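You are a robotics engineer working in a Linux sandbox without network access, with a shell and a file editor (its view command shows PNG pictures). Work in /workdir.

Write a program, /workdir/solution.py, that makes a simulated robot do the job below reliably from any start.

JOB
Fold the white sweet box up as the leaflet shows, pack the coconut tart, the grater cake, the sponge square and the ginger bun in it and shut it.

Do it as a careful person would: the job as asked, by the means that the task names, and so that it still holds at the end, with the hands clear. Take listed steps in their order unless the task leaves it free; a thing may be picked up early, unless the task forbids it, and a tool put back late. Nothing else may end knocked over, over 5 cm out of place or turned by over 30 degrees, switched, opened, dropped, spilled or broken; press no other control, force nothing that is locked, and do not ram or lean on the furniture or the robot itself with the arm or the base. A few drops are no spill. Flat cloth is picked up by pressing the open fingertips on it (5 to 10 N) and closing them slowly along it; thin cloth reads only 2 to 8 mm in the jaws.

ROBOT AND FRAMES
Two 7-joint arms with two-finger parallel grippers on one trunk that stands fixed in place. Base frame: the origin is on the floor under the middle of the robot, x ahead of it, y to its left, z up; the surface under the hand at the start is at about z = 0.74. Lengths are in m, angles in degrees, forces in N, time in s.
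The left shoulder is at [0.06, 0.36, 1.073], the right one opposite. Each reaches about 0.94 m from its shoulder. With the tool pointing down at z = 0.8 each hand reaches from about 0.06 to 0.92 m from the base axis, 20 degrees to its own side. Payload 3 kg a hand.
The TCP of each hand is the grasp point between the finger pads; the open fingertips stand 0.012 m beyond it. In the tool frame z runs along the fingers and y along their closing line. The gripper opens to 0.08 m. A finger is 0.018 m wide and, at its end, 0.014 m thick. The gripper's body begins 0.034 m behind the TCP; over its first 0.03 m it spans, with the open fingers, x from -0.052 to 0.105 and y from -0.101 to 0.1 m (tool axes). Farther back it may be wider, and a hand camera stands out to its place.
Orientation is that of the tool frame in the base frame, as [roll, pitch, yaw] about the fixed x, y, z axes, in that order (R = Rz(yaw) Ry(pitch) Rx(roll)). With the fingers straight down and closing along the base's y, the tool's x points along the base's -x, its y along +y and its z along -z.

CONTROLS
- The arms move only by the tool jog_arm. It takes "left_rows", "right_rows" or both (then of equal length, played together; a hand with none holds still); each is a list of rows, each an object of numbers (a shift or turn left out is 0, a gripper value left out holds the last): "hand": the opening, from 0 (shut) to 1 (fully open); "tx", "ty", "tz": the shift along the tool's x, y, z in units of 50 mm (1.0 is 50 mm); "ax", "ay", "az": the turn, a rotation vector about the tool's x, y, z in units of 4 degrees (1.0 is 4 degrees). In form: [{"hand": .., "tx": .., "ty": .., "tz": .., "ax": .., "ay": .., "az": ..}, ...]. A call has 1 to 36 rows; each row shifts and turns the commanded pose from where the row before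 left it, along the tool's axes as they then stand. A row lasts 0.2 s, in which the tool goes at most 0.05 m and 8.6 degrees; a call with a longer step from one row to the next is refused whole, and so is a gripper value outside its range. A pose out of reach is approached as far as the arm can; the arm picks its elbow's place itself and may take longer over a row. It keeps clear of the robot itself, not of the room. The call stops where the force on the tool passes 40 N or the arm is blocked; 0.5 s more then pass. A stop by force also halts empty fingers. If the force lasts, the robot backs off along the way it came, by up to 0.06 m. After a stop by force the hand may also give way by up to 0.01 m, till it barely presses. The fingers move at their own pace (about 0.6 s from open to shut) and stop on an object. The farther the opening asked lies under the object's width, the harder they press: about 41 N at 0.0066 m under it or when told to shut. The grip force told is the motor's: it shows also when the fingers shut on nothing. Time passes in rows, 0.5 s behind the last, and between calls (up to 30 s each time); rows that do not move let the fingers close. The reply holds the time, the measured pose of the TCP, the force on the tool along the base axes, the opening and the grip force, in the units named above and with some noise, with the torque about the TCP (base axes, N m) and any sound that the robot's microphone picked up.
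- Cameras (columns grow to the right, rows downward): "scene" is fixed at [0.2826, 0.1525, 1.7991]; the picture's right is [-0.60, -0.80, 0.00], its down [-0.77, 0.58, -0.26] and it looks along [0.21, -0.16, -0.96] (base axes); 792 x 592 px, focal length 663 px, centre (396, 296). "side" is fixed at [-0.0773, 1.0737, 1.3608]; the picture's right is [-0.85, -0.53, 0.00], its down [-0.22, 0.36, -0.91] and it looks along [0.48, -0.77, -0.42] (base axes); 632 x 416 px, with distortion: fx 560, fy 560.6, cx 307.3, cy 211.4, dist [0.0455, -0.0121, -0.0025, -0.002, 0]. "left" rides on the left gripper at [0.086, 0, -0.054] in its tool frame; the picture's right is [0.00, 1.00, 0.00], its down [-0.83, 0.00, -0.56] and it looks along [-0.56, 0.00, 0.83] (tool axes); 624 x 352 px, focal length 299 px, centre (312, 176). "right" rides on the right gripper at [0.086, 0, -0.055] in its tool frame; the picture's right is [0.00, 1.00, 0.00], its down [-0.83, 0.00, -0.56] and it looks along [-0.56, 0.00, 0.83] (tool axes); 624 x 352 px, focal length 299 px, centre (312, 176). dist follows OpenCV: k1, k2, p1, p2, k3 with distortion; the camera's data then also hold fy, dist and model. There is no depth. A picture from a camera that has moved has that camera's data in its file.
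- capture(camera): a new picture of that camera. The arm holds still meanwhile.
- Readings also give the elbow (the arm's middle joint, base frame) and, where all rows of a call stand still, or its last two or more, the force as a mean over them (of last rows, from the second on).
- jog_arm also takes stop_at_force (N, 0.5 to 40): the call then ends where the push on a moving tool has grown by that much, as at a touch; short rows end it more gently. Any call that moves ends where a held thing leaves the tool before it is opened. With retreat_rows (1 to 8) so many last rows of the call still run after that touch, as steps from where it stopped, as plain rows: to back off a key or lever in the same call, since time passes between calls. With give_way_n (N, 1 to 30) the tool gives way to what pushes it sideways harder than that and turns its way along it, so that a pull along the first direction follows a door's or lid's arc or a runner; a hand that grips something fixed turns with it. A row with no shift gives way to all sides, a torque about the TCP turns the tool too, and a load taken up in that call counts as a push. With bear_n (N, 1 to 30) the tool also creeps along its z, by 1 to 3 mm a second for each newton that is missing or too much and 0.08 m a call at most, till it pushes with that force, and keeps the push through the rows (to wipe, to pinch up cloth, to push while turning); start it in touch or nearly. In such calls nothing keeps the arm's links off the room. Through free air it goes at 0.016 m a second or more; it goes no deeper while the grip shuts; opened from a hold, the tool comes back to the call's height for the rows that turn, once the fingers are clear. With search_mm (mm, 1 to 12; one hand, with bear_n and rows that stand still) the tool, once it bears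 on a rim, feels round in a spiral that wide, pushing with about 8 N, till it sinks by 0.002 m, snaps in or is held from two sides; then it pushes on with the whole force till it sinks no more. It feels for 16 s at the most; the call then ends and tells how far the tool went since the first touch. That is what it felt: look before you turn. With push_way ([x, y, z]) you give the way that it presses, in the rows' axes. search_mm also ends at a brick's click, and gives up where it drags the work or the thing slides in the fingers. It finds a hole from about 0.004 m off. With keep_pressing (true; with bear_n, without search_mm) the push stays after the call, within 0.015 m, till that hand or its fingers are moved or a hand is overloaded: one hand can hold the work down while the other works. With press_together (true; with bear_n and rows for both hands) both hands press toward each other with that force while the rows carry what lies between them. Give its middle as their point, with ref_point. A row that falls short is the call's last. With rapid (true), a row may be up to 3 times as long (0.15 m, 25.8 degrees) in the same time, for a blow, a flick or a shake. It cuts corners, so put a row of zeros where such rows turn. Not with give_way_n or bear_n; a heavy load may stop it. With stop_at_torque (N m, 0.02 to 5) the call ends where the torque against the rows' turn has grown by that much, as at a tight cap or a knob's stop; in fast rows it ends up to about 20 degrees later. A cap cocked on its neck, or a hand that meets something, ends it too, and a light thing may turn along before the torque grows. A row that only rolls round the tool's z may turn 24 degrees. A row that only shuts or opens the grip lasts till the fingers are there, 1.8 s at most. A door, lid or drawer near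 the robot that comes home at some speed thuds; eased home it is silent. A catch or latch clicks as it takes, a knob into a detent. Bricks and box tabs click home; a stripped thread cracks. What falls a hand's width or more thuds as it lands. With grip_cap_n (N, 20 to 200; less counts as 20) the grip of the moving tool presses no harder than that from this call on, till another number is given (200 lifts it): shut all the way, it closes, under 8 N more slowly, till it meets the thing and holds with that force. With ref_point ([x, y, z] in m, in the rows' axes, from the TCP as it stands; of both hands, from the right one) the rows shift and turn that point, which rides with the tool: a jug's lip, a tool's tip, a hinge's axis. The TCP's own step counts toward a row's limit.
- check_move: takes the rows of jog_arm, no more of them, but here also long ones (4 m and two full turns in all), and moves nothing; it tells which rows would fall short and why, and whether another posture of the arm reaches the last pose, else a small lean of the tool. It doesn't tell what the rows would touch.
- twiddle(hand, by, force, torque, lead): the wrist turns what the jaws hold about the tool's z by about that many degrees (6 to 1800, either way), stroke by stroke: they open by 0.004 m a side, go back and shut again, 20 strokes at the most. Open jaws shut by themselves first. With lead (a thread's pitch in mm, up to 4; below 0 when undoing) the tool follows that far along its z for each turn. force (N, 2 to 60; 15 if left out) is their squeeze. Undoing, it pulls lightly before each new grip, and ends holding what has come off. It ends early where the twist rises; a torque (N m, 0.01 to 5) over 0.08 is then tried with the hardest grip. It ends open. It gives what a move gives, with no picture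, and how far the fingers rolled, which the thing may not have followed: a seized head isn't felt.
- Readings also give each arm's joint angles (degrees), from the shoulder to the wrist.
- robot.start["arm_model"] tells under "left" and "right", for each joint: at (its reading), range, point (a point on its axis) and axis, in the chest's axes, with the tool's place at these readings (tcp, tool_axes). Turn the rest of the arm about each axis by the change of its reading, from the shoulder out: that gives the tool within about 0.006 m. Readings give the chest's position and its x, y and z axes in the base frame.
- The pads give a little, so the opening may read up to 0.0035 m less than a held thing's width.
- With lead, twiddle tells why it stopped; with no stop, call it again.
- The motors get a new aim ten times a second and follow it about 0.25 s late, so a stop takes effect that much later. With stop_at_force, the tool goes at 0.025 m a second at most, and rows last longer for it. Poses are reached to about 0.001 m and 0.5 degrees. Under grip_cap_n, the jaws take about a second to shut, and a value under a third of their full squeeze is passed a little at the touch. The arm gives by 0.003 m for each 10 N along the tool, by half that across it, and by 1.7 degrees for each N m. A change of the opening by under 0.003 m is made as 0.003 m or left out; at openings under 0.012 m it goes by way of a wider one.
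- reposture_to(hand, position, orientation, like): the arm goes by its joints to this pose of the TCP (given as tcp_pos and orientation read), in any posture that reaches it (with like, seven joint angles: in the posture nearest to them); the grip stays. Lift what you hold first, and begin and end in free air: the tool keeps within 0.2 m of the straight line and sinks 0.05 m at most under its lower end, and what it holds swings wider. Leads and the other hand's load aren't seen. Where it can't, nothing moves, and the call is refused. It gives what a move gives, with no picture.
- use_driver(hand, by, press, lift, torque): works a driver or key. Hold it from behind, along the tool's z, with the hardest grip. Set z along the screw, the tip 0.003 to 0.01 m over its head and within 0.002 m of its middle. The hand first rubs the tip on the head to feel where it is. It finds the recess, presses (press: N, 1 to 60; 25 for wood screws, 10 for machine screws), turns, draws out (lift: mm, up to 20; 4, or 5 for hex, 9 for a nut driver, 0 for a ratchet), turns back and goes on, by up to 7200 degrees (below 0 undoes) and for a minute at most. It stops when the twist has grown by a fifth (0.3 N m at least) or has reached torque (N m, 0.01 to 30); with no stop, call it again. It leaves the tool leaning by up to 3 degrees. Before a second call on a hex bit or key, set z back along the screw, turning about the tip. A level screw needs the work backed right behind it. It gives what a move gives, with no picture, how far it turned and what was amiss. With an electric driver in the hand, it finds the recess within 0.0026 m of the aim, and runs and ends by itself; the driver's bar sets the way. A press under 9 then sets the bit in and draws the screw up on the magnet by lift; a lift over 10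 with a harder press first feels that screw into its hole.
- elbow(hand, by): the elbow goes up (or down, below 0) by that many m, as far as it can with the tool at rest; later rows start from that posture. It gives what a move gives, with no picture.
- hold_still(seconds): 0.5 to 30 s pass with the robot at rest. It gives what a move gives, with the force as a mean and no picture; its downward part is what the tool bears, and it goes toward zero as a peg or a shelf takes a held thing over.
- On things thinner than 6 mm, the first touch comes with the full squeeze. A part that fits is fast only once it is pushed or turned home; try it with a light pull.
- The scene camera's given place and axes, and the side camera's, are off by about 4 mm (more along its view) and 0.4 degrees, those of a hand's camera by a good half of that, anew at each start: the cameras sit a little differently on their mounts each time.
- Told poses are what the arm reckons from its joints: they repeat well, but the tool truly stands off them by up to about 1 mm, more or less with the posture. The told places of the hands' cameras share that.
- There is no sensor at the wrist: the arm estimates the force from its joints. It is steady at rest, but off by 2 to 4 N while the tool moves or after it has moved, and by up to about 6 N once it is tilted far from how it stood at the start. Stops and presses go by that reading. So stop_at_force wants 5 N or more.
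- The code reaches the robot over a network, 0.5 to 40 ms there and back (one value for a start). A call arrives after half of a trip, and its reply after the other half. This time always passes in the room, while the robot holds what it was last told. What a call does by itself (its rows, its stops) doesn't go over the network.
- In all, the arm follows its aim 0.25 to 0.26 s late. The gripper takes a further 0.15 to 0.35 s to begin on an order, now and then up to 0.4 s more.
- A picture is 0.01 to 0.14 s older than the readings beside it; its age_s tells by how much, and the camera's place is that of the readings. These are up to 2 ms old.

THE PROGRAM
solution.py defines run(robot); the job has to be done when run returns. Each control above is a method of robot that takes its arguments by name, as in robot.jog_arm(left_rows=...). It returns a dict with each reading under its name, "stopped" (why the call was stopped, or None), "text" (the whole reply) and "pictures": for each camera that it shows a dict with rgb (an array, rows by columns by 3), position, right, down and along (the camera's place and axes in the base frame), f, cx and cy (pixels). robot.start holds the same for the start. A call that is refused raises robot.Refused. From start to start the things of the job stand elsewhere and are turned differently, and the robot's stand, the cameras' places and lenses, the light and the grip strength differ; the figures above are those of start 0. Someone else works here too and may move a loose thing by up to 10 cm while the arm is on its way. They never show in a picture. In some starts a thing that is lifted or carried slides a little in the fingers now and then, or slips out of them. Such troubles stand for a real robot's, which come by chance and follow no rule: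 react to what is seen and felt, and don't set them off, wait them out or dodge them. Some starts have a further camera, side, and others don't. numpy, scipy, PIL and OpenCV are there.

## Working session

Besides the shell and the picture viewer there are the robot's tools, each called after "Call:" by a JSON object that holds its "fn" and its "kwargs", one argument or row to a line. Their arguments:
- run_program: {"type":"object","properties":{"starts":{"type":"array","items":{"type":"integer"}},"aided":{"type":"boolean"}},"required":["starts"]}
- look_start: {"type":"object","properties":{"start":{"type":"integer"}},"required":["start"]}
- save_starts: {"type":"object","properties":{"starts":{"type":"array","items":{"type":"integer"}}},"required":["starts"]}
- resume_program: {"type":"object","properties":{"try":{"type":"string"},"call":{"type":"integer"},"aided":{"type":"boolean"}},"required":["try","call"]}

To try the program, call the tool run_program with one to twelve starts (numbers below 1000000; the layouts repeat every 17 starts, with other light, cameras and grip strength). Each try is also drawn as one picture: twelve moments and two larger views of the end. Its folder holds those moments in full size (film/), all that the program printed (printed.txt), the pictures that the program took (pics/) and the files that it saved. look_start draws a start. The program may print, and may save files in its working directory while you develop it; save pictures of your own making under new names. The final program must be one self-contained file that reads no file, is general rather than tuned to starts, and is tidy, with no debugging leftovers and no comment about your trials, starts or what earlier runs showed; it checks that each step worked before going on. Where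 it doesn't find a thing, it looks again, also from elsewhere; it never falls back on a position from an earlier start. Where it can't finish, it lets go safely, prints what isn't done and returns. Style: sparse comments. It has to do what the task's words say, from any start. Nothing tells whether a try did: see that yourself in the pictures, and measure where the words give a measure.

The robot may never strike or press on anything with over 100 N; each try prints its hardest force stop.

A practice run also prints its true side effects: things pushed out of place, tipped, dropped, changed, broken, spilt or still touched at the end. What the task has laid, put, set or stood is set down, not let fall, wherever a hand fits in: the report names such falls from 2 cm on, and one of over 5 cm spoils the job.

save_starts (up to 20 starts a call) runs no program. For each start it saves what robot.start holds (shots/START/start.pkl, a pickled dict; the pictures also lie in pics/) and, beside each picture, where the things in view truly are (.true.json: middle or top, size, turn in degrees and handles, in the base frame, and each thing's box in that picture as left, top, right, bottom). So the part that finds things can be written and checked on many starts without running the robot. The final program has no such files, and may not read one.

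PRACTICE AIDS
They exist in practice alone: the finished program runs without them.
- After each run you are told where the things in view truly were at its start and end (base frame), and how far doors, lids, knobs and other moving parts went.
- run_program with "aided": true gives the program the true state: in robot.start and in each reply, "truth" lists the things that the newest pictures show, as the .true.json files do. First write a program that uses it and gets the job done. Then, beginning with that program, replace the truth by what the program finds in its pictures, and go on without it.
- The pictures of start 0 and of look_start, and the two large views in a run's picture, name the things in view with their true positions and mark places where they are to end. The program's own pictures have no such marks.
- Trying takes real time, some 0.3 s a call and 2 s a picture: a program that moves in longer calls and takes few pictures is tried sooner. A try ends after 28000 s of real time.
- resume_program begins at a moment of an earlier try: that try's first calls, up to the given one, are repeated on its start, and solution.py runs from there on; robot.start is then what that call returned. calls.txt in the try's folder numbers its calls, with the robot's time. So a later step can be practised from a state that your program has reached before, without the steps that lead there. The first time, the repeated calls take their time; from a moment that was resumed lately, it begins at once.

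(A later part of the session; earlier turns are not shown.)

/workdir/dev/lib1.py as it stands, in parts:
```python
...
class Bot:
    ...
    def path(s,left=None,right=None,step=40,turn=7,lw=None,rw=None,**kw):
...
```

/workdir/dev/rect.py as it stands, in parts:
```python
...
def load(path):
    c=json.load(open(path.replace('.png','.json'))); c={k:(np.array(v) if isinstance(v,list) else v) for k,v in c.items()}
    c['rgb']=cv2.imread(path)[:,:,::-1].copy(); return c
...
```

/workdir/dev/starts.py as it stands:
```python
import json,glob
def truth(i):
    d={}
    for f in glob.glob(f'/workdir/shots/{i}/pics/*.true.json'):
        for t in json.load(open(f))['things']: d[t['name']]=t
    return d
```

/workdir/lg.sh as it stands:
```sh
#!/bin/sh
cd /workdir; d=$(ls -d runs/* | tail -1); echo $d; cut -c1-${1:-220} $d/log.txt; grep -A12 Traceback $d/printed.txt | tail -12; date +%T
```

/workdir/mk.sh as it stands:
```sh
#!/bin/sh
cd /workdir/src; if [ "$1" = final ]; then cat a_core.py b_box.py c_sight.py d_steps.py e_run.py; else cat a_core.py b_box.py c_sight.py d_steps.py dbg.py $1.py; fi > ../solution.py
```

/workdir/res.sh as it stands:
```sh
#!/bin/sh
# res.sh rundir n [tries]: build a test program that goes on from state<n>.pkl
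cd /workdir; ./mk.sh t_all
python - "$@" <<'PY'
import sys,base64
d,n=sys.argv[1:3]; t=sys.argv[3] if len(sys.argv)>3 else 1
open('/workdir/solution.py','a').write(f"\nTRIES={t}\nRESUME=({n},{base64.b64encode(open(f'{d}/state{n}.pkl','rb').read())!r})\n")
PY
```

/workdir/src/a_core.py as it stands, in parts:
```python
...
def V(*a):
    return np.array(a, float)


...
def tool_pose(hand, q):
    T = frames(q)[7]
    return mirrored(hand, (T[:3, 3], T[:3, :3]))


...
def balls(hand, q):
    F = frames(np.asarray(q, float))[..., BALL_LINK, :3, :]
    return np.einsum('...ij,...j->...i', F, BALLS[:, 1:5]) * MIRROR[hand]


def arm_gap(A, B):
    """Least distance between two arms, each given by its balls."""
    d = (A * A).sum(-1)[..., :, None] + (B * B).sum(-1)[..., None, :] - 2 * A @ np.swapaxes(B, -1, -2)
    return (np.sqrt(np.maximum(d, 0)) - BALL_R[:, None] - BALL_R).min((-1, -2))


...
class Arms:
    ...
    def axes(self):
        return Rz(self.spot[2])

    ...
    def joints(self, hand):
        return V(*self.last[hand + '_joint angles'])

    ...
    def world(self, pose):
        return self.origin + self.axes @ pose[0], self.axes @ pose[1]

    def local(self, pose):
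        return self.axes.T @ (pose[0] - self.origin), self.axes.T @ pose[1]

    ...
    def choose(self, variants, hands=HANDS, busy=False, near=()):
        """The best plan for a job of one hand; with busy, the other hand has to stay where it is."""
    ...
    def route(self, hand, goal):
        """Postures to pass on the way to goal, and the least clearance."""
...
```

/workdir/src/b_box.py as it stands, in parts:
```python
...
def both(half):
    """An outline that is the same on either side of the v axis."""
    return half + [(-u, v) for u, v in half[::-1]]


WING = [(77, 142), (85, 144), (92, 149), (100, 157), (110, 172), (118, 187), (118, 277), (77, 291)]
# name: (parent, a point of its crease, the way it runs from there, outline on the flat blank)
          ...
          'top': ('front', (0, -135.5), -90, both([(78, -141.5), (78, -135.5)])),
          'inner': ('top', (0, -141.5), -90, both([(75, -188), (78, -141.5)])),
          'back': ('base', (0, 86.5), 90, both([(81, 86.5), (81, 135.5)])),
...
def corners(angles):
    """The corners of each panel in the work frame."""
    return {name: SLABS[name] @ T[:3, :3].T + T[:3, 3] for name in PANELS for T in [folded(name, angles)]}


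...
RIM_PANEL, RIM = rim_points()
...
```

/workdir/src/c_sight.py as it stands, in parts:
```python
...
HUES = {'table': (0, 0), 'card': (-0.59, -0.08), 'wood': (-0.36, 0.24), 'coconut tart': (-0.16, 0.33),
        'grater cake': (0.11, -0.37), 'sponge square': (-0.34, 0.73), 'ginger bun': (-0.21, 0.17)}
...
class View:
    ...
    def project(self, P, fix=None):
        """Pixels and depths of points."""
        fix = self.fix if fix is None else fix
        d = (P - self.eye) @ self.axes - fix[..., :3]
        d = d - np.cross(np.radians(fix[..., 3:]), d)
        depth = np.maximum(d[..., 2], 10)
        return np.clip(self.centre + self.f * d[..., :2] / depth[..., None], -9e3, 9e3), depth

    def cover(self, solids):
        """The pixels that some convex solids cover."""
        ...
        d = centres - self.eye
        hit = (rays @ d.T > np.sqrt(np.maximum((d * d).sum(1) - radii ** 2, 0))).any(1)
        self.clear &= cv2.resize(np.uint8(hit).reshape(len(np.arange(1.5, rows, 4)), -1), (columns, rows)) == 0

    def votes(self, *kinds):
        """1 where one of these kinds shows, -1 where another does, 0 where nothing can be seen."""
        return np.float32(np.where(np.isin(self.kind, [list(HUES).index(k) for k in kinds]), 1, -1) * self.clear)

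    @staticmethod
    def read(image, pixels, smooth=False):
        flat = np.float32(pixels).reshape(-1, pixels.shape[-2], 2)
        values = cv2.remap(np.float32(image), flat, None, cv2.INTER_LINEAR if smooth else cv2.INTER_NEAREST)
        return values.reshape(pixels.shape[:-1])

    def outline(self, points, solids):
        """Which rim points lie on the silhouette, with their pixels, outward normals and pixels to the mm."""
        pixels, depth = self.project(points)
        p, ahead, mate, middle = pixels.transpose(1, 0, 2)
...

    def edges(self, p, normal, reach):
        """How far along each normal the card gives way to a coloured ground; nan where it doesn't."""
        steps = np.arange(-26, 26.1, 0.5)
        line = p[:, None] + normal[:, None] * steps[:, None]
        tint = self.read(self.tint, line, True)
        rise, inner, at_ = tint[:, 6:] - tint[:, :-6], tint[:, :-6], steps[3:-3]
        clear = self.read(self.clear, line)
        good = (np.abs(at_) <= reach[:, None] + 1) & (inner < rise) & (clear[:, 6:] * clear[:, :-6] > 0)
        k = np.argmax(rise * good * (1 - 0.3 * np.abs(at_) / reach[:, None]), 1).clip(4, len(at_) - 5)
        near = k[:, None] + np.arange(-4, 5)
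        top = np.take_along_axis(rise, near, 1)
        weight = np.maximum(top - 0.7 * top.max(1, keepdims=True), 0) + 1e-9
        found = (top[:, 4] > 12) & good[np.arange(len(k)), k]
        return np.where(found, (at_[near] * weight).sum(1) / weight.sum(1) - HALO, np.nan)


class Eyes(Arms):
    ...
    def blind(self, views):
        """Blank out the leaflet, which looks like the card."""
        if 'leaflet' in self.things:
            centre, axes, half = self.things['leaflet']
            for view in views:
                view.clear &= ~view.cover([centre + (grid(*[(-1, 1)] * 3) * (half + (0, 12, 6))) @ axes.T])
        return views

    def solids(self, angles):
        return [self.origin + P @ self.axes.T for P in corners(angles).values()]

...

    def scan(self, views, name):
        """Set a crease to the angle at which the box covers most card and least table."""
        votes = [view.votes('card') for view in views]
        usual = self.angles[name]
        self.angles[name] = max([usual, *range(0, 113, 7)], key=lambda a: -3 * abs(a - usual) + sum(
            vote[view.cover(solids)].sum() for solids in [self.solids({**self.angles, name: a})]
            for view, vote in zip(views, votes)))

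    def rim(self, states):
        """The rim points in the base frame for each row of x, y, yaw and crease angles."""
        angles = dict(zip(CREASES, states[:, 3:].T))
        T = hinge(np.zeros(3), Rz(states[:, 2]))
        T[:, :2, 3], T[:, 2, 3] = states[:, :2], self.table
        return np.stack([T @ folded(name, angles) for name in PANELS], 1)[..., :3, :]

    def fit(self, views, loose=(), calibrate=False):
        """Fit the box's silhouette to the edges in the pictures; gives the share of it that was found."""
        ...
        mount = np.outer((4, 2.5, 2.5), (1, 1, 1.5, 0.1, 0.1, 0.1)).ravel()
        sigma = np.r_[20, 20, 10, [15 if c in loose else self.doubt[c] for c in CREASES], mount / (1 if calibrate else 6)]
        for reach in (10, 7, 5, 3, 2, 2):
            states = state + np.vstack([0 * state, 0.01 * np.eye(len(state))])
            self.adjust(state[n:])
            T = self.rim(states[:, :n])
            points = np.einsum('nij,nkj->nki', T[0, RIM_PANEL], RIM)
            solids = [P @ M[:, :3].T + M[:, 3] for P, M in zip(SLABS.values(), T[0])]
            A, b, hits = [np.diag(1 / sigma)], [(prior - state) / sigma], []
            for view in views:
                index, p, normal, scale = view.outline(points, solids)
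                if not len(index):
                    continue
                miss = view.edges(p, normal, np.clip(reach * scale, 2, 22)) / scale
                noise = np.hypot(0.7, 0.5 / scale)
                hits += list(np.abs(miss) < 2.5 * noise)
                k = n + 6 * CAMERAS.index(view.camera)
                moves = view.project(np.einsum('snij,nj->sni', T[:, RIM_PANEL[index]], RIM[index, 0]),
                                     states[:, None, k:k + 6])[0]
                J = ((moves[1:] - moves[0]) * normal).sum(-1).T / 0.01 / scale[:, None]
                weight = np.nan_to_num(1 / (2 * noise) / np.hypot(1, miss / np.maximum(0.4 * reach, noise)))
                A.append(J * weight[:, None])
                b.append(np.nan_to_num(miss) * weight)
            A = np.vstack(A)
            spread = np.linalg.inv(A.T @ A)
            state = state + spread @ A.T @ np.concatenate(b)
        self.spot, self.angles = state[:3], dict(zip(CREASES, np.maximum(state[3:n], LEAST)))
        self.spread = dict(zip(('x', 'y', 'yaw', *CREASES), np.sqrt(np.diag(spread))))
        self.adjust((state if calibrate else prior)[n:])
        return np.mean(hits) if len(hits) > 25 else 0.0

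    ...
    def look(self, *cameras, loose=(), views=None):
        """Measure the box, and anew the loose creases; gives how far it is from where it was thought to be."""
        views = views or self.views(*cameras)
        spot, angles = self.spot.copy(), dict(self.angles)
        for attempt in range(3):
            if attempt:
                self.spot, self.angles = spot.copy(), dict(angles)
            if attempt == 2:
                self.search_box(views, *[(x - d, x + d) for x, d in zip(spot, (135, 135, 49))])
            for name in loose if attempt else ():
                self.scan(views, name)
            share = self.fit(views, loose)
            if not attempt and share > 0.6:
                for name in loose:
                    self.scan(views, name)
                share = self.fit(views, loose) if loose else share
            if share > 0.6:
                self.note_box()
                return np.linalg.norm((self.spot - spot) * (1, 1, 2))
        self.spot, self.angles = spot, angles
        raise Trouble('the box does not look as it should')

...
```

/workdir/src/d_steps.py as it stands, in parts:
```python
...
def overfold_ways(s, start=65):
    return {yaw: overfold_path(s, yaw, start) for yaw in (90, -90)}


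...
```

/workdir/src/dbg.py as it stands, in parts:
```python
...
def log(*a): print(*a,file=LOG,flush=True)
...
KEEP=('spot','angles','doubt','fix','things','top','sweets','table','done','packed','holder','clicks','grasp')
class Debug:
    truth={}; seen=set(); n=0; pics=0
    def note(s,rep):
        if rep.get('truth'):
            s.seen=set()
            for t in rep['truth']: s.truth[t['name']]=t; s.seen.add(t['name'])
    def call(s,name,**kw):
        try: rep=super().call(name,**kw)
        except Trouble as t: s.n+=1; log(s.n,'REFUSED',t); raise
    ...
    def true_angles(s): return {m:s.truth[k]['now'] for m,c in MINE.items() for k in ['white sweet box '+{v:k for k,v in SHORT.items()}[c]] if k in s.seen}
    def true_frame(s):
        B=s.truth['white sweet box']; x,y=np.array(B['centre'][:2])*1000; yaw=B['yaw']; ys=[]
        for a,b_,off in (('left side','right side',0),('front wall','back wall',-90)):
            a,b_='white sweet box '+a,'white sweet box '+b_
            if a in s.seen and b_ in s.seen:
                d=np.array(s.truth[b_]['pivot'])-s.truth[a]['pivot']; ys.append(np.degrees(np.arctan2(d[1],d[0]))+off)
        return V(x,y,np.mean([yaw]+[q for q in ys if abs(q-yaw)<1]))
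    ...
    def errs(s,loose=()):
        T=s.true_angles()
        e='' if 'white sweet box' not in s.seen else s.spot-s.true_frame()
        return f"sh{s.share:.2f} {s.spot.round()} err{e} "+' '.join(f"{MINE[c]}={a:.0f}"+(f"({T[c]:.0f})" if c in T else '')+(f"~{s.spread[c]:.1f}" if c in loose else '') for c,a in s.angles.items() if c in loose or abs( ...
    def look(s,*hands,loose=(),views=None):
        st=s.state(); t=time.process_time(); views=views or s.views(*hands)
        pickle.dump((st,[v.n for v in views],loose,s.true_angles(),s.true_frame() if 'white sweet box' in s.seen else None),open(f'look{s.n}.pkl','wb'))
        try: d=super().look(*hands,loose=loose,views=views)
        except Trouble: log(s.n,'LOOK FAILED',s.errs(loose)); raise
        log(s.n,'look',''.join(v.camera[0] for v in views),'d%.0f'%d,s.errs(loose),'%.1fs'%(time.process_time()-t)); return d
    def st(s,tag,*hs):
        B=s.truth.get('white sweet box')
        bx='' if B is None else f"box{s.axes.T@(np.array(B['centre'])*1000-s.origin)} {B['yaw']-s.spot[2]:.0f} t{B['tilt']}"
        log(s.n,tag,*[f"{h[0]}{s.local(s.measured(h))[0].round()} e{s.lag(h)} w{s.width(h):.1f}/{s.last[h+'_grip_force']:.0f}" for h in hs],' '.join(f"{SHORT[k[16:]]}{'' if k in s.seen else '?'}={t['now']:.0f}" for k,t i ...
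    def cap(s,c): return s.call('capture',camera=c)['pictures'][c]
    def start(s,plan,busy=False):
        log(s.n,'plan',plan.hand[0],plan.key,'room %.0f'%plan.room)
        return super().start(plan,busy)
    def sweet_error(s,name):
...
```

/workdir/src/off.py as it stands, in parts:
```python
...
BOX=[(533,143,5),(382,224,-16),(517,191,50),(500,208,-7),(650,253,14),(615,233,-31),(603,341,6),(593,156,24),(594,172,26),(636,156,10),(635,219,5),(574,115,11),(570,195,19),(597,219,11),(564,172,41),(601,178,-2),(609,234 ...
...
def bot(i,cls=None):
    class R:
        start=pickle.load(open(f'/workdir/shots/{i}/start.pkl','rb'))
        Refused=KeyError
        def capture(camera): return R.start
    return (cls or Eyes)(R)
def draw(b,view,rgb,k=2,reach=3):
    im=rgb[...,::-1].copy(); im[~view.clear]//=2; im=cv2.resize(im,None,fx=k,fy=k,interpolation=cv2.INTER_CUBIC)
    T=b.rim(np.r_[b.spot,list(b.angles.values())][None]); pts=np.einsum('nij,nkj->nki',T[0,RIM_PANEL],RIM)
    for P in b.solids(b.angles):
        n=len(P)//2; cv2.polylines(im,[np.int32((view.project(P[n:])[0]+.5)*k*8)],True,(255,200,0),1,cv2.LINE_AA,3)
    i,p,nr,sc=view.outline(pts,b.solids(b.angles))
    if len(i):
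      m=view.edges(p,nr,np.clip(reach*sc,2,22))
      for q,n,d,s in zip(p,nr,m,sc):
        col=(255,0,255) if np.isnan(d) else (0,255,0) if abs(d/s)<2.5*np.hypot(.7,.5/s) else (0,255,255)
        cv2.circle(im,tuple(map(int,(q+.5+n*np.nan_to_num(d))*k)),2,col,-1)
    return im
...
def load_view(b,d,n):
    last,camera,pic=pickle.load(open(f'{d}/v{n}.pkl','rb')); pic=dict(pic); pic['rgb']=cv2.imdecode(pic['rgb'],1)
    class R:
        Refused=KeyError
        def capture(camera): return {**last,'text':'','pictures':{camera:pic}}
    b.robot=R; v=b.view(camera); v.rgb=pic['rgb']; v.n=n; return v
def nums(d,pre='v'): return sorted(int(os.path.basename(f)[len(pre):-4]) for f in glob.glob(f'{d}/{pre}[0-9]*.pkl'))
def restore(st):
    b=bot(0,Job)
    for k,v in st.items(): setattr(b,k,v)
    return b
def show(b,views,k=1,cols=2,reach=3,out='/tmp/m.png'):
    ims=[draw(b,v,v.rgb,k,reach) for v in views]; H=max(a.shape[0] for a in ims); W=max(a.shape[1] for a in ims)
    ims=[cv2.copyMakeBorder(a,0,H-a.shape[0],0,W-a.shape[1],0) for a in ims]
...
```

```bash
cd /workdir && cat > src/vl.py <<'EOF'
# vl.py dir n [k]: redo look n offline and draw it
import sys; sys.path.insert(0,'/workdir/src')
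from off import *
def redo(d,n):
    st,vs,loose,T,F=pickle.load(open(f'{d}/look{n}.pkl','rb'))
    b=restore(st); views=b.blind([load_view(b,d,k) for k in vs]); return b,views,loose,T,F
if __name__=='__main__':
    d,n=sys.argv[1],int(sys.argv[2]); b,views,loose,T,F=redo(d,n)
    if 'true' in sys.argv: b.angles.update(T); b.spot=F
    elif 'prior' not in sys.argv:
        try: b.look(views=views,loose=loose)
        except Trouble as t: print(t)
    print(b.spot,F,{k:(round(a),T.get(k)) for k,a in b.angles.items() if abs(a)>2})
    show(b,views,k=float(sys.argv[3]) if len(sys.argv)>3 else 1,cols=2)
EOF
sed -i 's/im=cv2.resize(im,None,fx=k,fy=k/im=cv2.resize(im,None,fx=k,fy=k/' src/off.py; python src/vl.py runs/086_start3 134 1.5 prior
```

```text
[492.1 206.6  -6.1] [493. 210.  -6.] {'far side': (84, 82.8), 'far back ear': (-8, -6.1), 'far front ear': (-8, -5.8), 'near side': (62, 61.2)}
```

View /tmp/m.png

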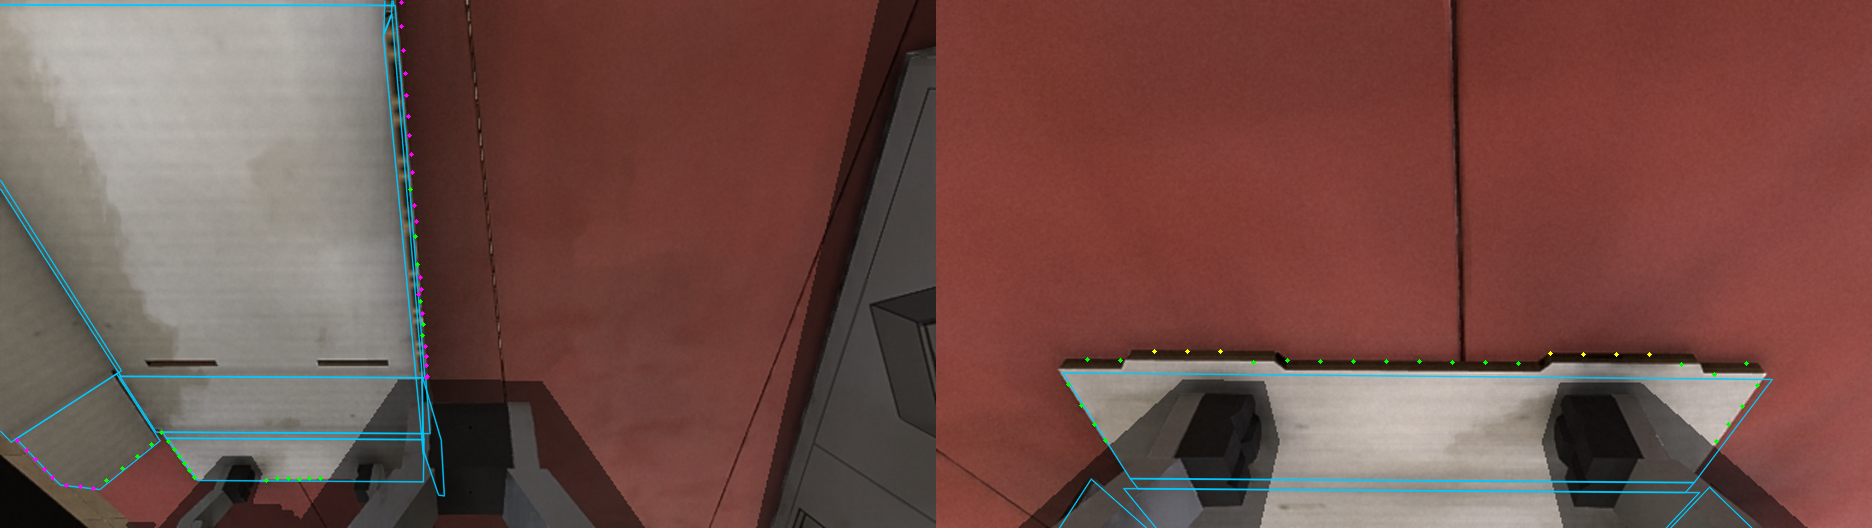

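```bash
cd /workdir && python src/vl.py runs/086_start3 23 1.5 true && cp /tmp/m.png /tmp/m1.png; python - <<'EOF'
import pickle
st,aim=pickle.load(open('/workdir/runs/086_start3/state20.pkl','rb')); print(st['fix'],st['spot'])
EOF
```

```text
[500. 208.  -7.] [500. 208.  -7.] {}
{'scene': array([-2.90296974,  2.7996602 ,  5.91397154,  0.10130722,  0.14370578,
       -0.16248887]), 'left': array([-0.05704762, -3.4548209 , -1.43470492, -0.20035865, -0.09984168,
       -0.19593027]), 'right': array([-2.22853205, -2.28980066, -0.77033577, -0.02702803,  0.20255483,
       -0.28209574])} [499.63892936 207.07061776  -6.95864656]
```

View /tmp/m1.png

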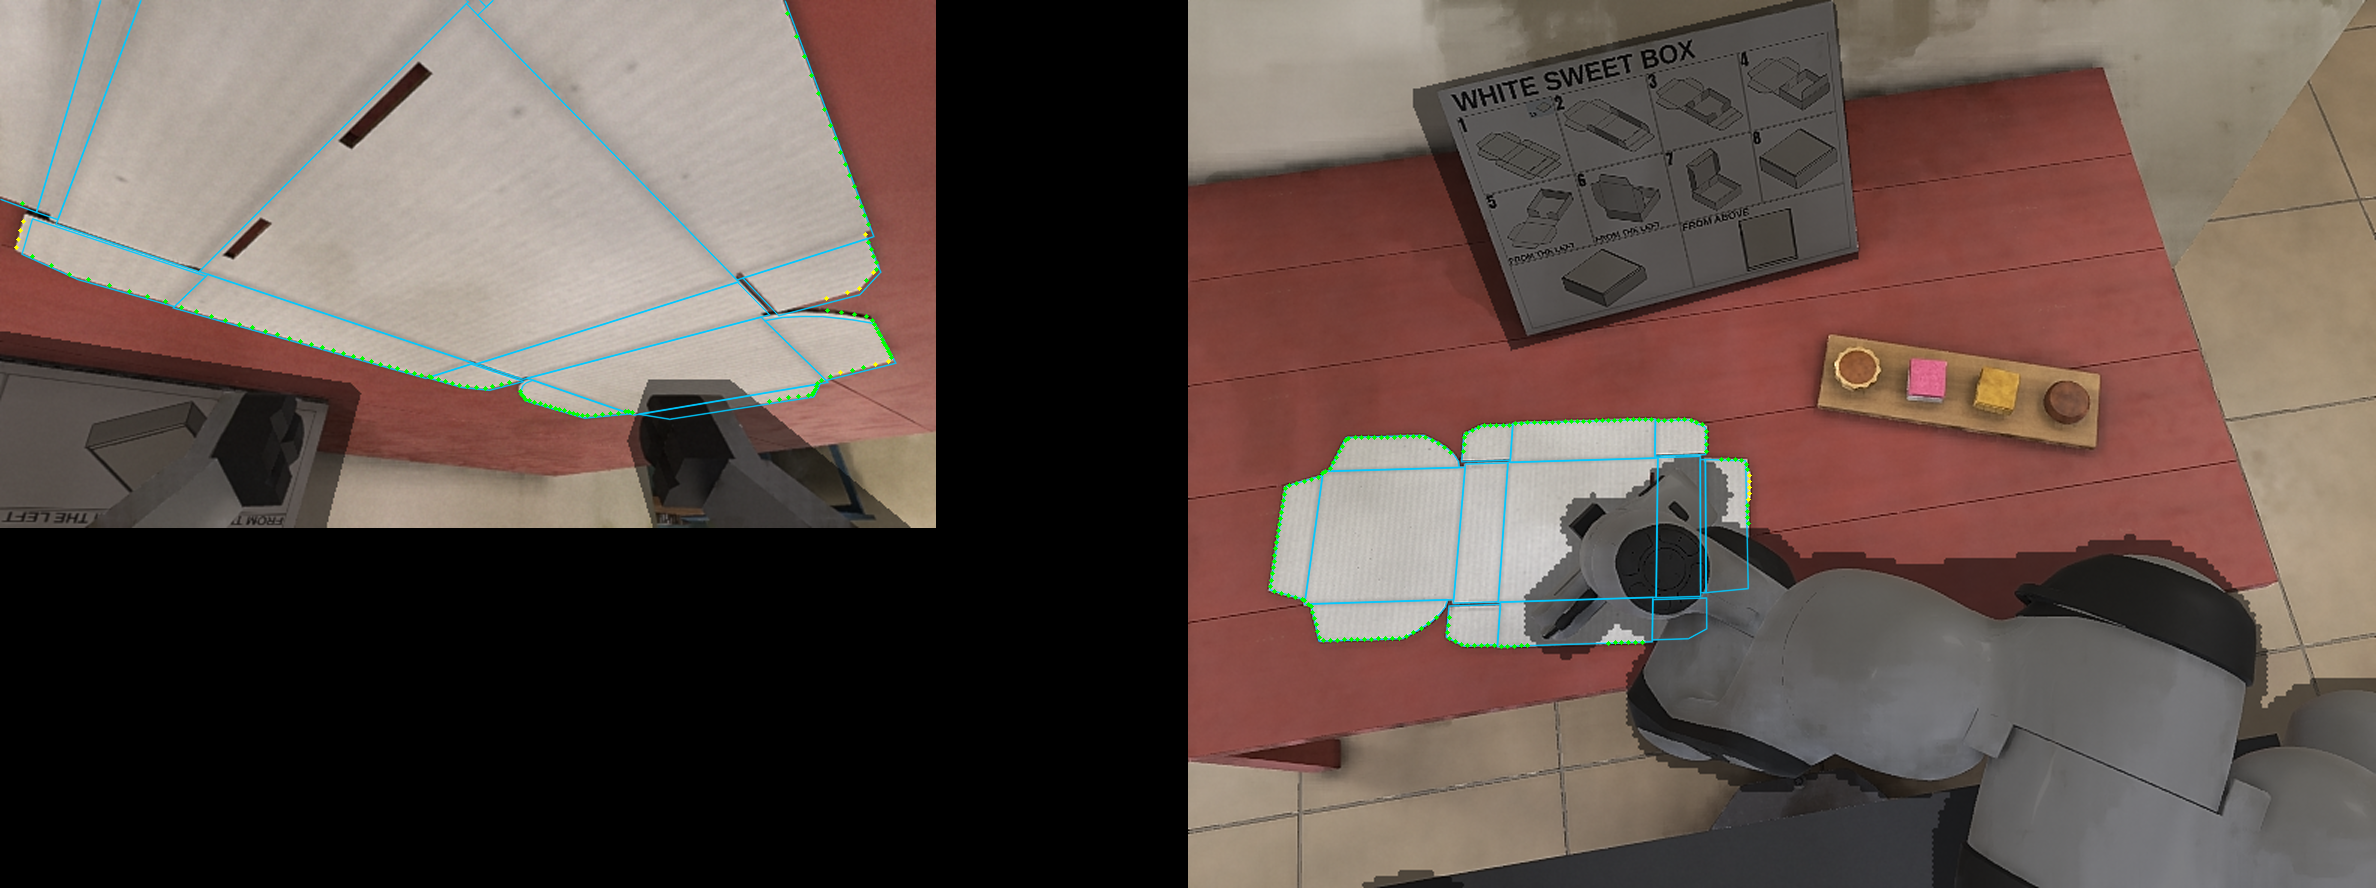

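```bash
cd /workdir && ls runs/084_start0 runs/084_start3 | head -40; ls runs/084_start*/end.pkl; cat > /tmp/res.py <<'EOF'
import sys; sys.path.insert(0,'/workdir/src')
from off import *
R=[]
for d in sorted(glob.glob('/workdir/runs/084_start*'))+['/workdir/runs/086_start3']:
    i=int(d.split('start')[1]); b=bot(0,Job); W=pickle.load(open('/workdir/src/world.pkl','rb'))[i] if os.path.exists('/workdir/src/world.pkl') else pickle.load(open('/workdir/world.pkl','rb'))[i]
    b.things=W['things']; b.spot=V(*BOX[i]); ns=[n for n in nums(d) if n<=20 or '084' in d]
    views=b.blind([load_view(b,d,n) for n in ns]); views=views[:1]+views[3:]
    if len(views)<5: continue
    sh=b.fit(views,calibrate=True); print(i,len(views),sh,b.spot-BOX[i],b.fix['left'],b.fix['right'])
    T=b.rim(np.r_[b.spot,list(b.angles.values())][None]); pts=np.einsum('nij,nkj->nki',T[0,RIM_PANEL],RIM)
    for v in views[1:]:
        idx,p,nr,sc=v.outline(pts,b.solids(b.angles)); m=v.edges(p,nr,np.clip(4*sc,2,22))
        # pixels per mm along the outward normal on the card
        t=RIM[idx,1,:3]-RIM[idx,0,:3]; t/=np.linalg.norm(t,axis=1)[:,None]; o=np.c_[t[:,1],-t[:,0],0*t[:,0]]; o*=np.sign(((RIM[idx,0,:3]-RIM[idx,3,:3])*o).sum(1))[:,None]
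        g=((v.project(pts[idx,0]+o@b.axes.T)[0]-p)*nr).sum(1)
        R+=[(k,mm,gg) for k,mm,gg in zip(idx,m,g) if np.isfinite(mm)]
R=np.array(R); pickle.dump(R,open('/tmp/R.pkl','wb'))
im=np.full((1700,1000,3),255,np.uint8)
for k in range(0,len(RIM)):
    r=R[R[:,0]==k]; r=r[r[:,2]>0.5]
    if len(r)<3: continue
    e=np.median(r[:,1]/r[:,2]); u,v,z,_=RIM[k,0]
    t=RIM[k,1,:2]-RIM[k,0,:2]; t/=np.linalg.norm(t); o=V(t[1],-t[0]); o*=np.sign((RIM[k,0,:2]-RIM[k,3,:2])@o)
    P=lambda q:(int(500+3*q[0]),int(1070-3*q[1]))
    cv2.circle(im,P((u,v)),1,(0,0,0),-1); q=V(u,v)+o*e*5+t*z/3; cv2.line(im,P(V(u,v)+t*z/3),P(q),(255,0,0) if z else (0,0,255),2)
cv2.imwrite('/tmp/m.png',im)
EOF
python /tmp/res.py
```

```text
runs/084_start0:
calls.txt
end.pkl
film
film.png
log.txt
pics
printed.txt
solution.py
v11.pkl
v13.pkl
v16.pkl
v18.pkl
v20.pkl
v3.pkl
v6.pkl
v7.pkl
v9.pkl

runs/084_start3:
calls.txt
end.pkl
film
film.png
log.txt
pics
printed.txt
solution.py
v11.pkl
v13.pkl
v16.pkl
v18.pkl
v20.pkl
v3.pkl
v6.pkl
v7.pkl
v9.pkl
runs/084_start0/end.pkl
runs/084_start11/end.pkl
runs/084_start2/end.pkl
runs/084_start3/end.pkl
runs/084_start7/end.pkl
runs/084_start8/end.pkl
runs/084_start9/end.pkl
0 7 0.8141980718667835 [ 0.8 -1.  -0.3] [-0.2 -1.5 -4.9 -0.3 -0.2 -0. ] [-0.7 -0.   1.6  0.   0.1  0. ]
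11 7 0.9781468531468531 [-0.3 -0.4  0. ] [-1.1 -1.2  2.8 -0.1  0.1  0. ] [-1.3 -2.8  0.6 -0.3 -0.2  0. ]
2 7 0.8647686832740213 [ 1.1 -0.2  0.3] [ 3.3 -0.4 -3.6 -0.2  0.3  0. ] [ 0.3 -1.6 -2.2 -0.   0.2  0.1]
3 7 0.973458904109589 [-0.5 -0.3 -0.2] [ 0.1 -3.6 -1.5 -0.2 -0.1 -0. ] [-1.2 -2.7 -1.2 -0.   0.1 -0.1]
7 7 0.8912655971479501 [ 1.5 -1.2 -0.4] [-0.3  1.2  4.  -0.2 -0.3 -0.4] [-1.6  1.   5.8 -0.1  0.3  0.4]
8 7 0.8708838821490468 [ 0.6 -0.4  0.3] [ 0.7 -1.7  0.5  0.1  0.2 -0. ] [ 1.5 -1.1  3.1 -0.1  0.   0.1]
9 7 0.9732065687121867 [-0.3 -1.1  0. ] [-2.3  0.2  4.6 -0.2 -0.   0.1] [ 2.7 -0.9  0.5 -0.2 -0.  -0.1]
3 7 0.9598930481283422 [-0.4 -0.9  0. ] [-0.1 -3.5 -1.4 -0.2 -0.1 -0.2] [-2.2 -2.3 -0.8 -0.   0.2 -0.3]
```

View /tmp/m.png

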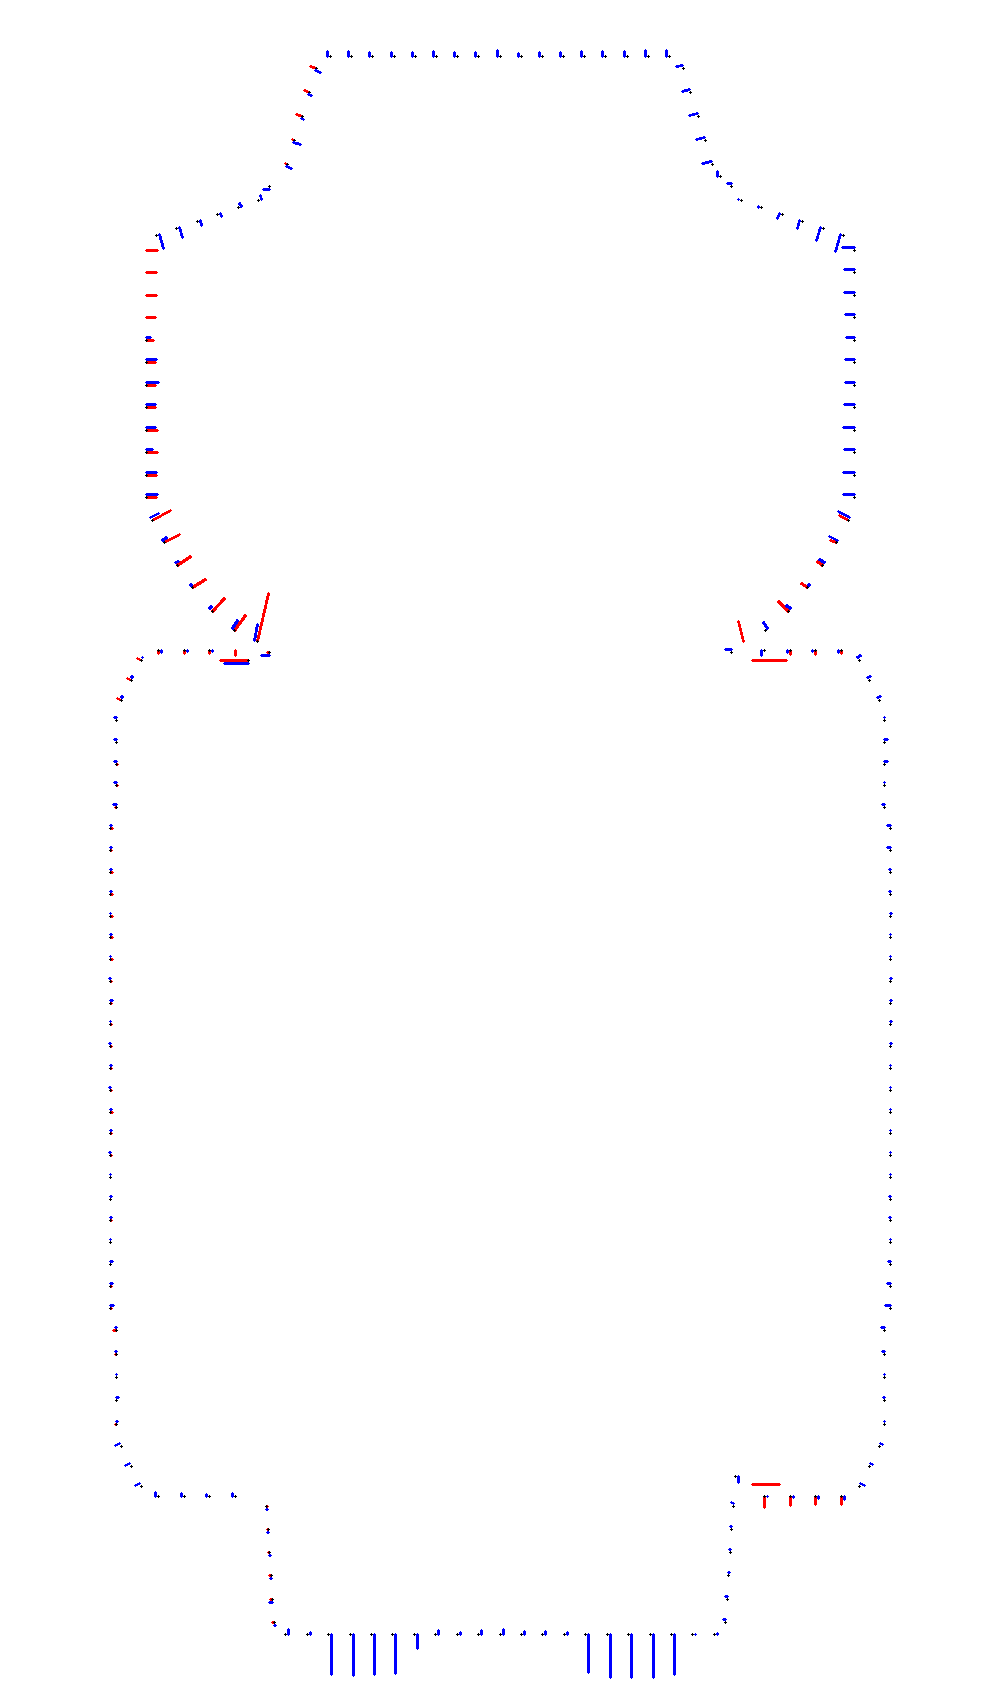

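```bash
cd /workdir && python - <<'EOF'
p='/workdir/src/b_box.py'; s=open(p).read()
s=s.replace("WING = [(77, 142), (85, 144), (92, 149), (100, 157), (110, 172), (118, 187), (118, 277), (77, 291)]","WING = [(77, 142), (85, 144.5), (92, 149.5), (100, 157.5), (110, 172.5), (117.3, 187.5), (117.3, 276), (77, 291.5)]\nTAB = [(28, -188), (29, -190.7), (59, -190.7), (60, -188)]")
s=s.replace("both([(75, -188), (78, -141.5)])","both(TAB + [(75, -188), (78, -141.5)])")
open(p,'w').write(s)
p='/workdir/src/c_sight.py'; s=open(p).read()
old=s[s.index("    def scan(self"):s.index("    def rim(self")]
new='''    def scan(self, views, name):
        """Set a crease to the angle at which the box covers most card and least table."""
        middle = self.origin + self.axes @ corners(self.angles)[name].mean(0)
        votes = [view.areas(view.f / np.linalg.norm(middle - view.eye)) for view in views]
        usual = self.angles[name]
        self.angles[name] = max([usual, *range(0, 113, 7)], key=lambda a: -8 * abs(a - usual) + sum(
            vote[view.cover(solids)].sum() for solids in [self.solids({**self.angles, name: a})]
            for view, vote in zip(views, votes)))

'''
s=s.replace(old,new)
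s=s.replace('''    @staticmethod
    def read(image''','''    def areas(self, scale):
        """Each pixel's area: above 0 for card over the table, below 0 for bare table away from the card's cut edges."""
        card, table = self.votes('card') > 0, cv2.erode(np.uint8(self.votes('table') > 0), np.ones((5, 5)))
        over = np.zeros_like(table)
        if table.any():
            cv2.fillConvexPoly(over, cv2.convexHull(cv2.findNonZero(table)), 1)
        bare = table * (cv2.distanceTransform(np.uint8(~card), cv2.DIST_L2, 3) > 3 * scale)
        return (np.float32(over * card) - bare) / scale ** 2

    @staticmethod
    def read(image''')
open(p,'w').write(s)
p='/workdir/src/dbg.py'; s=open(p).read()
s=s.replace('''        except Trouble: log(s.n,'LOOK FAILED',s.errs(loose)); raise
        log(s.n,'look',''.join(v.camera[0] for v in views),'d%.0f'%d,s.errs(loose),'%.1fs'%(time.process_time()-t)); return d
''','''        except Trouble:
            log(s.n,'LOOK FAILED',s.errs(loose)); d=0
            if not CHEAT: raise
        log(s.n,'look',''.join(v.camera[0] for v in views),'d%.0f'%d,s.errs(loose),'%.1fs'%(time.process_time()-t))
        if CHEAT:
            for k,a in s.true_angles().items():
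                if abs(a-s.angles[k])>9: log('  CHEAT',k); s.angles[k]=a
            if 'white sweet box' in s.seen and np.abs((s.spot-s.true_frame())*(1,1,2)).max()>4: log('  CHEAT spot'); s.spot=s.true_frame(); d=0
        return d
''').replace("class Debug:","CHEAT=False\nclass Debug:")
open(p,'w').write(s)
EOF
python src/vl.py runs/086_start3 134 1.5; ./res.sh runs/086_start3 123; echo CHEAT=True >> solution.py
```

```text
the box does not look as it should
[492.1 206.6  -6.1] [493. 210.  -6.] {'far side': (84, 82.8), 'far back ear': (-8, -6.1), 'far front ear': (-8, -5.8), 'near side': (62, 61.2)}
```

```bash
cd /workdir && python - <<'EOF'
p='/workdir/src/c_sight.py'; s=open(p).read()
s=s.replace("            A, b, hits = [np.diag(1 / sigma)], [(prior - state) / sigma], []","            A, b, hits, faults = [np.diag(1 / sigma)], [(prior - state) / sigma], 0, 0")
s=s.replace("                hits += list(np.abs(miss) < 2.5 * noise)\n","                hit = np.abs(miss) < 2.5 * noise\n                hits, faults = hits + hit.sum(), faults + (view.belied(p, normal, scale) & ~hit).sum()\n")
s=s.replace("        return np.mean(hits) if len(hits) > 25 else 0.0","        return hits / (hits + faults + 5)")
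s=s.replace('''    def edges(self, p''','''    def belied(self, p, normal, scale):
        """Where the table shows inside a supposed edge, or card outside it."""
        kinds = self.read(self.kind, p[:, None] + normal[:, None] * (np.outer(scale, (-4, 3)) + (-1, 2))[..., None])
        return (kinds == [list(HUES).index(k) for k in ('table', 'card')]).any(1)

    def edges(self, p''')
s=s.replace("share > 0.6","share > 0.7")
open(p,'w').write(s)
EOF
python src/vl.py runs/086_start3 134 1.5; ./res.sh runs/086_start3 123; echo CHEAT=True >> solution.py
```

```text
[491.7 207.1  -5.8] [493. 210.  -6.] {'far side': (84, 82.8), 'far back ear': (-8, -6.1), 'far front ear': (-8, -5.8), 'near side': (60, 61.2)}
```

Call:
{"fn": "resume_program", "kwargs": {
  "try": "086_start3",
  "call": 123,
  "aided": true
}}

```text
start 3: the program ran to its end; ended at 211 s after 20 calls; force stops 0; side effects: sweet box inner is still touched; picture: runs/087_start3/film.png
truly, at the start (base frame, m): white sweet box middle [0.5, 0.208, 0.741], turned -7.0 degrees; coconut tart middle [0.635, -0.133, 0.762], turned 162.0 degrees; white sweet box inside top [0.501, 0.21, 0.743], turned -7.0 degrees; grater cake middle [0.609, -0.211, 0.762], turned 166.0 degrees; sponge square middle [0.583, -0.288, 0.762], turned 157.0 degrees; ginger bun middle [0.557, -0.366, 0.762], turned 162.0 degrees; cooling board middle [0.596, -0.249, 0.746], turned 162.0 degrees; white sweet box right side middle [0.606, 0.195, 0.741], turned to 0.0 degrees (shut 90.0, open 0.0); white sweet box right back ear middle [0.62, 0.304, 0.741], turned to 0.0 degrees (shut 90.0, open 0.0); white sweet box right front ear middle [0.592, 0.083, 0.741], turned to -0.0 degrees (shut 90.0, open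 0.0); leaflet middle [0.872, 0.054, 0.873], turned -83.0 degrees; white sweet box back wall middle [0.514, 0.318, 0.741], turned to -0.0 degrees (shut 90.0, open 0.0); white sweet box front wall middle [0.486, 0.098, 0.741], turned to -0.0 degrees (shut 90.0, open 0.0); white sweet box wall top middle [0.483, 0.07, 0.741], turned to -0.0 degrees (shut 90.0, open 0.0); white sweet box right lid wing middle [0.623, 0.415, 0.741], turned to 0.0 degrees (shut 90.0, open 0.0); white sweet box inner wall middle [0.48, 0.043, 0.741], turned to 0.0 degrees (shut 90.0, open 0.0)
truly, at the end (base frame, m): white sweet box middle [0.493, 0.211, 0.741], turned -6.0 degrees; coconut tart middle [0.635, -0.133, 0.762], turned 162.0 degrees; white sweet box inside top [0.493, 0.212, 0.743], turned -6.0 degrees; grater cake middle [0.609, -0.211, 0.762], turned 166.0 degrees; sponge square middle [0.583, -0.288, 0.762], turned 157.0 degrees; ginger bun middle [0.557, -0.366, 0.762], turned 162.0 degrees; white sweet box inner wall middle [0.475, 0.045, 0.741], turned to 0.0 degrees (shut 90.0, open 0.0); white sweet box wall top middle [0.478, 0.072, 0.741], turned to -0.1 degrees (shut 90.0, open 0.0); white sweet box front wall middle [0.481, 0.1, 0.741], turned to -0.0 degrees (shut 90.0, open 0.0); white sweet box right front ear middle [0.568, 0.09, 0.765], turned to -6.6 degrees (shut 90.0, open 0.0); white sweet box left front ear middle [0.389, 0.108, 0.763], turned to 1.1 degrees (shut 90.0, open 0.0); white sweet box left side middle [0.4, 0.22, 0.763], turned to 61.2 degrees (shut 90.0, open 0.0); white sweet box left back ear middle [0.411, 0.33, 0.763], turned to 0.1 degrees (shut 90.0, open 0.0); white sweet box back wall middle [0.504, 0.321, 0.742], turned to 0.0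 degrees (shut 90.0, open 0.0); white sweet box right side middle [0.577, 0.202, 0.766], turned to 83.0 degrees (shut 90.0, open 0.0); white sweet box right back ear middle [0.591, 0.312, 0.765], turned to -6.8 degrees (shut 90.0, open 0.0)
truly, parts that move: white sweet box right side turns from 90 (shut) to 0 (open) degrees: 0 at the start, 0 to 145.9 on the way, 83 at the end; white sweet box right back ear turns from 90 (shut) to 0 (open) degrees: 0 at the start, -21.5 to 3 on the way, -6.8 at the end; white sweet box right front ear turns from 90 (shut) to 0 (open) degrees: -0 at the start, -21.2 to -0 on the way, -6.6 at the end; white sweet box back wall turns from 90 (shut) to 0 (open) degrees: -0 at the start, -0.8 to 4.2 on the way, 0 at the end; white sweet box front wall turns from 90 (shut) to 0 (open) degrees: -0 at the start, -0.1 to 1.3 on the way, -0 at the end; white sweet box wall top turns from 90 (shut) to 0 (open) degrees: -0 at the start, -0.1 to -0 on the way, -0.1 at the end; white sweet box right lid wing turns from 90 (shut) to 0 (open) degrees: 0 at the start, 0 to 0.3 on the way, 0.3 at the end; white sweet box inner wall turns from 90 (shut) to 0 (open) degrees: 0 at the start, 0 to 0.1 on the way, 0 at the end
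fold_back_corners: reposture_to was refused: it found no way there; nothing moved
Not done: fold_back_corners, fold_front, click_tabs, fold_lid_parts, bend_lid, pack coconut tart, pack grater cake, pack sponge square, pack ginger bun, fold_lid_in, shut_lid
```

```bash
cd /workdir && ./lg.sh
```

```text
runs/087_start3
123 == fold_back_corners t=184
123 make_room back 1.0s
123 plan r (0, -174, -90, 5, 180) room 31
126 look rr d0 sh0.94 [492. 208.  -6.] err[-0.6 -2.2  0.2]  0.3s
129 hold r[   0. -174.   16.] e[0.3 0.6 6.8] w70.0/0 RS=60 LS=61 box[0.3 2.2 2. ] -0 t0
129 == overfold_side 1 t=191
129 plan l -90 room 46
132 look lr d1 sh0.89 [492. 207.  -6.] err[-1.  -3.1 -0.2]  0.3s
136 over l[62. 10. 36.] e[ 1.7 -0.3  5.7] w0.0/34 RF=-21 RS=146 LS=61 RB=-22 box[0.5 4.1 1. ] 0 t0
140 look lr d1 sh0.89 [492. 207.  -6.] err[-1.4 -3.8  0.1] RS=84(83)~15.0 0.5s
140 == overfold_side -1 t=206
140 plan l -90 room 32
143 REFUSED reposture_to was refused: it found no way there; nothing moved
143 TROUBLE reposture_to was refused: it found no way there; nothing moved
143 halt l[-67.  11. 144.] e[0. 0. 0.] w0.0/34 r[   1. -173.   16.] e[0.4 1.  6.8] w70.0/0 RF=-7 RS=83 LS=61 RB=-7 box[1. 4. 1.] -0 t0
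END t=210 pics 6
10:14:26
```

```bash
cd /workdir && python src/vl.py runs/087_start3 132 1.5 true
```

```text
[493. 210.  -6.] [493. 210.  -6.] {'far side': (60, 60.0), 'near side': (61, 61.3)}
```

View /tmp/m.png

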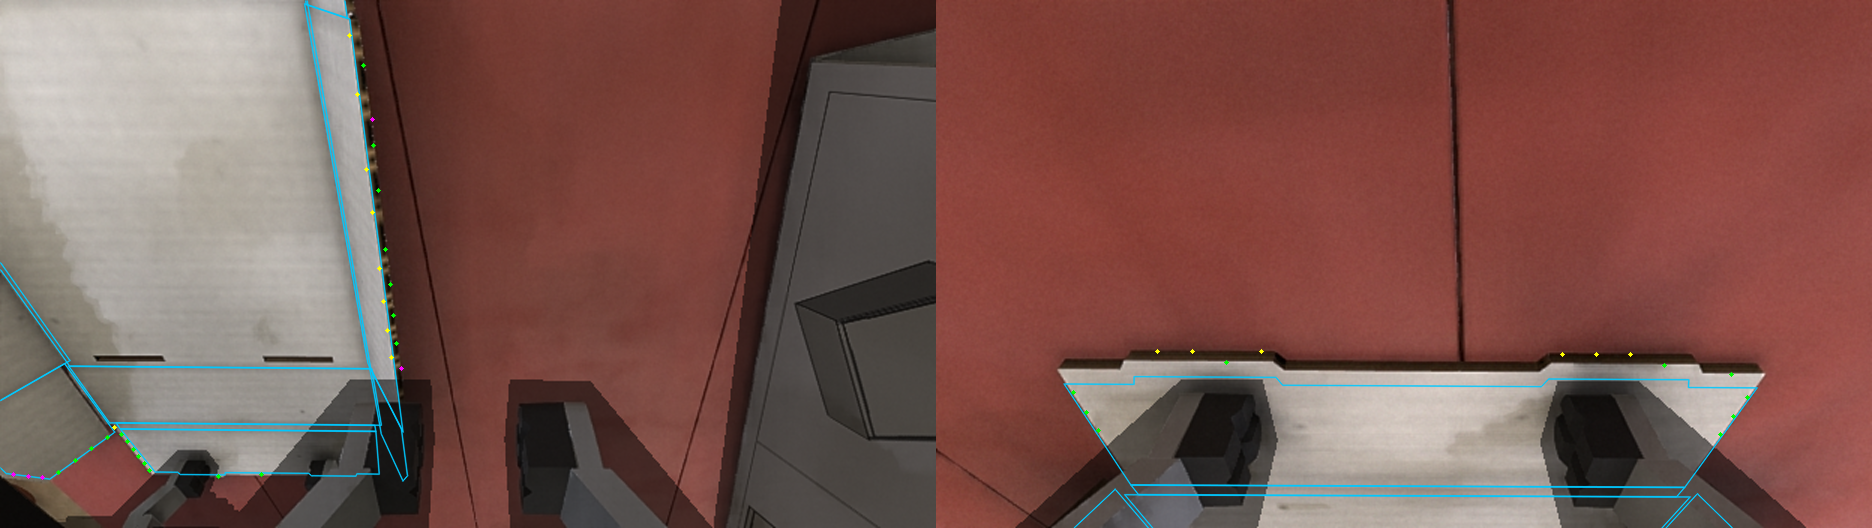

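```bash
cd /workdir && tail -5 runs/087_start3/calls.txt | cut -c1-300; grep -l "found no way" runs/*/log.txt runs/*/printed.txt; cat > /tmp/t.py <<'EOF'
import sys; sys.path.insert(0,'/workdir/src')
from off import *
d='/workdir/runs/087_start3'
st,aim=pickle.load(open(d+'/state140.pkl','rb')); b=restore(st); load_view(b,d,140); b.aim=aim
print(b.joints('left'),b.joints('right'))
plan=b.choose(overfold_ways(-1,68),['left'],True); print(plan.key,plan.room,plan.path[0],plan.poses[0][0])
way,c=b.route('left',plan.path[0]); print(way,c)
O=balls('right',b.joints('right'))
q0=b.joints('left')
for q in way:
    print([ (round(float(arm_gap(balls('left',q0+(q-q0)*t),O))), b.local(tool_pose('left',q0+(q-q0)*t))[0].round()) for t in np.linspace(0,1,7)]); q0=q
EOF
python /tmp/t.py
```

```text
138 206.3 s jog_arm
139 206.3 s capture
140 206.4 s capture
141 208.8 s reposture_to
142 210.5 s reposture_to
runs/065_start3/log.txt
runs/087_start3/log.txt
runs/087_start3/printed.txt
[  2.8  22.3  12.9 125.1  -8.9  33.4 -74. ] [ 41.8  35.7   1.7 122.2   6.8  18.6 -47.5]
-90 32.13308250265072 [-87.3  40.7  94.  164.  -68.7  44.3 -26.4] [-137.1   10.   115.3]
[array([-70.4,  15.3,  87.1, 147.3, -15.4,  48.2, -65.3]), array([-87.3,  40.7,  94. , 164. , -68.7,  44.3, -26.4])] 30.439030062062436
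[(62, array([106.,   9., 112.])), (71, array([ 75.,   4., 111.])), (82, array([ 45.,   0., 116.])), (86, array([ 17.,  -2., 125.])), (85, array([-11.,  -1., 134.])), (90, array([-39.,   3., 140.])), (101, array([-67.,  11., 144.]))]
[(101, array([-67.,  11., 144.])), (108, array([-83.,  19., 132.])), (108, array([-97.,  24., 123.])), (107, array([-109.,   25.,  117.])), (104, array([-120.,   23.,  113.])), (100, array([-129.,   18.,  113.])), (94, array([-137.,   10.,  115.]))]
```

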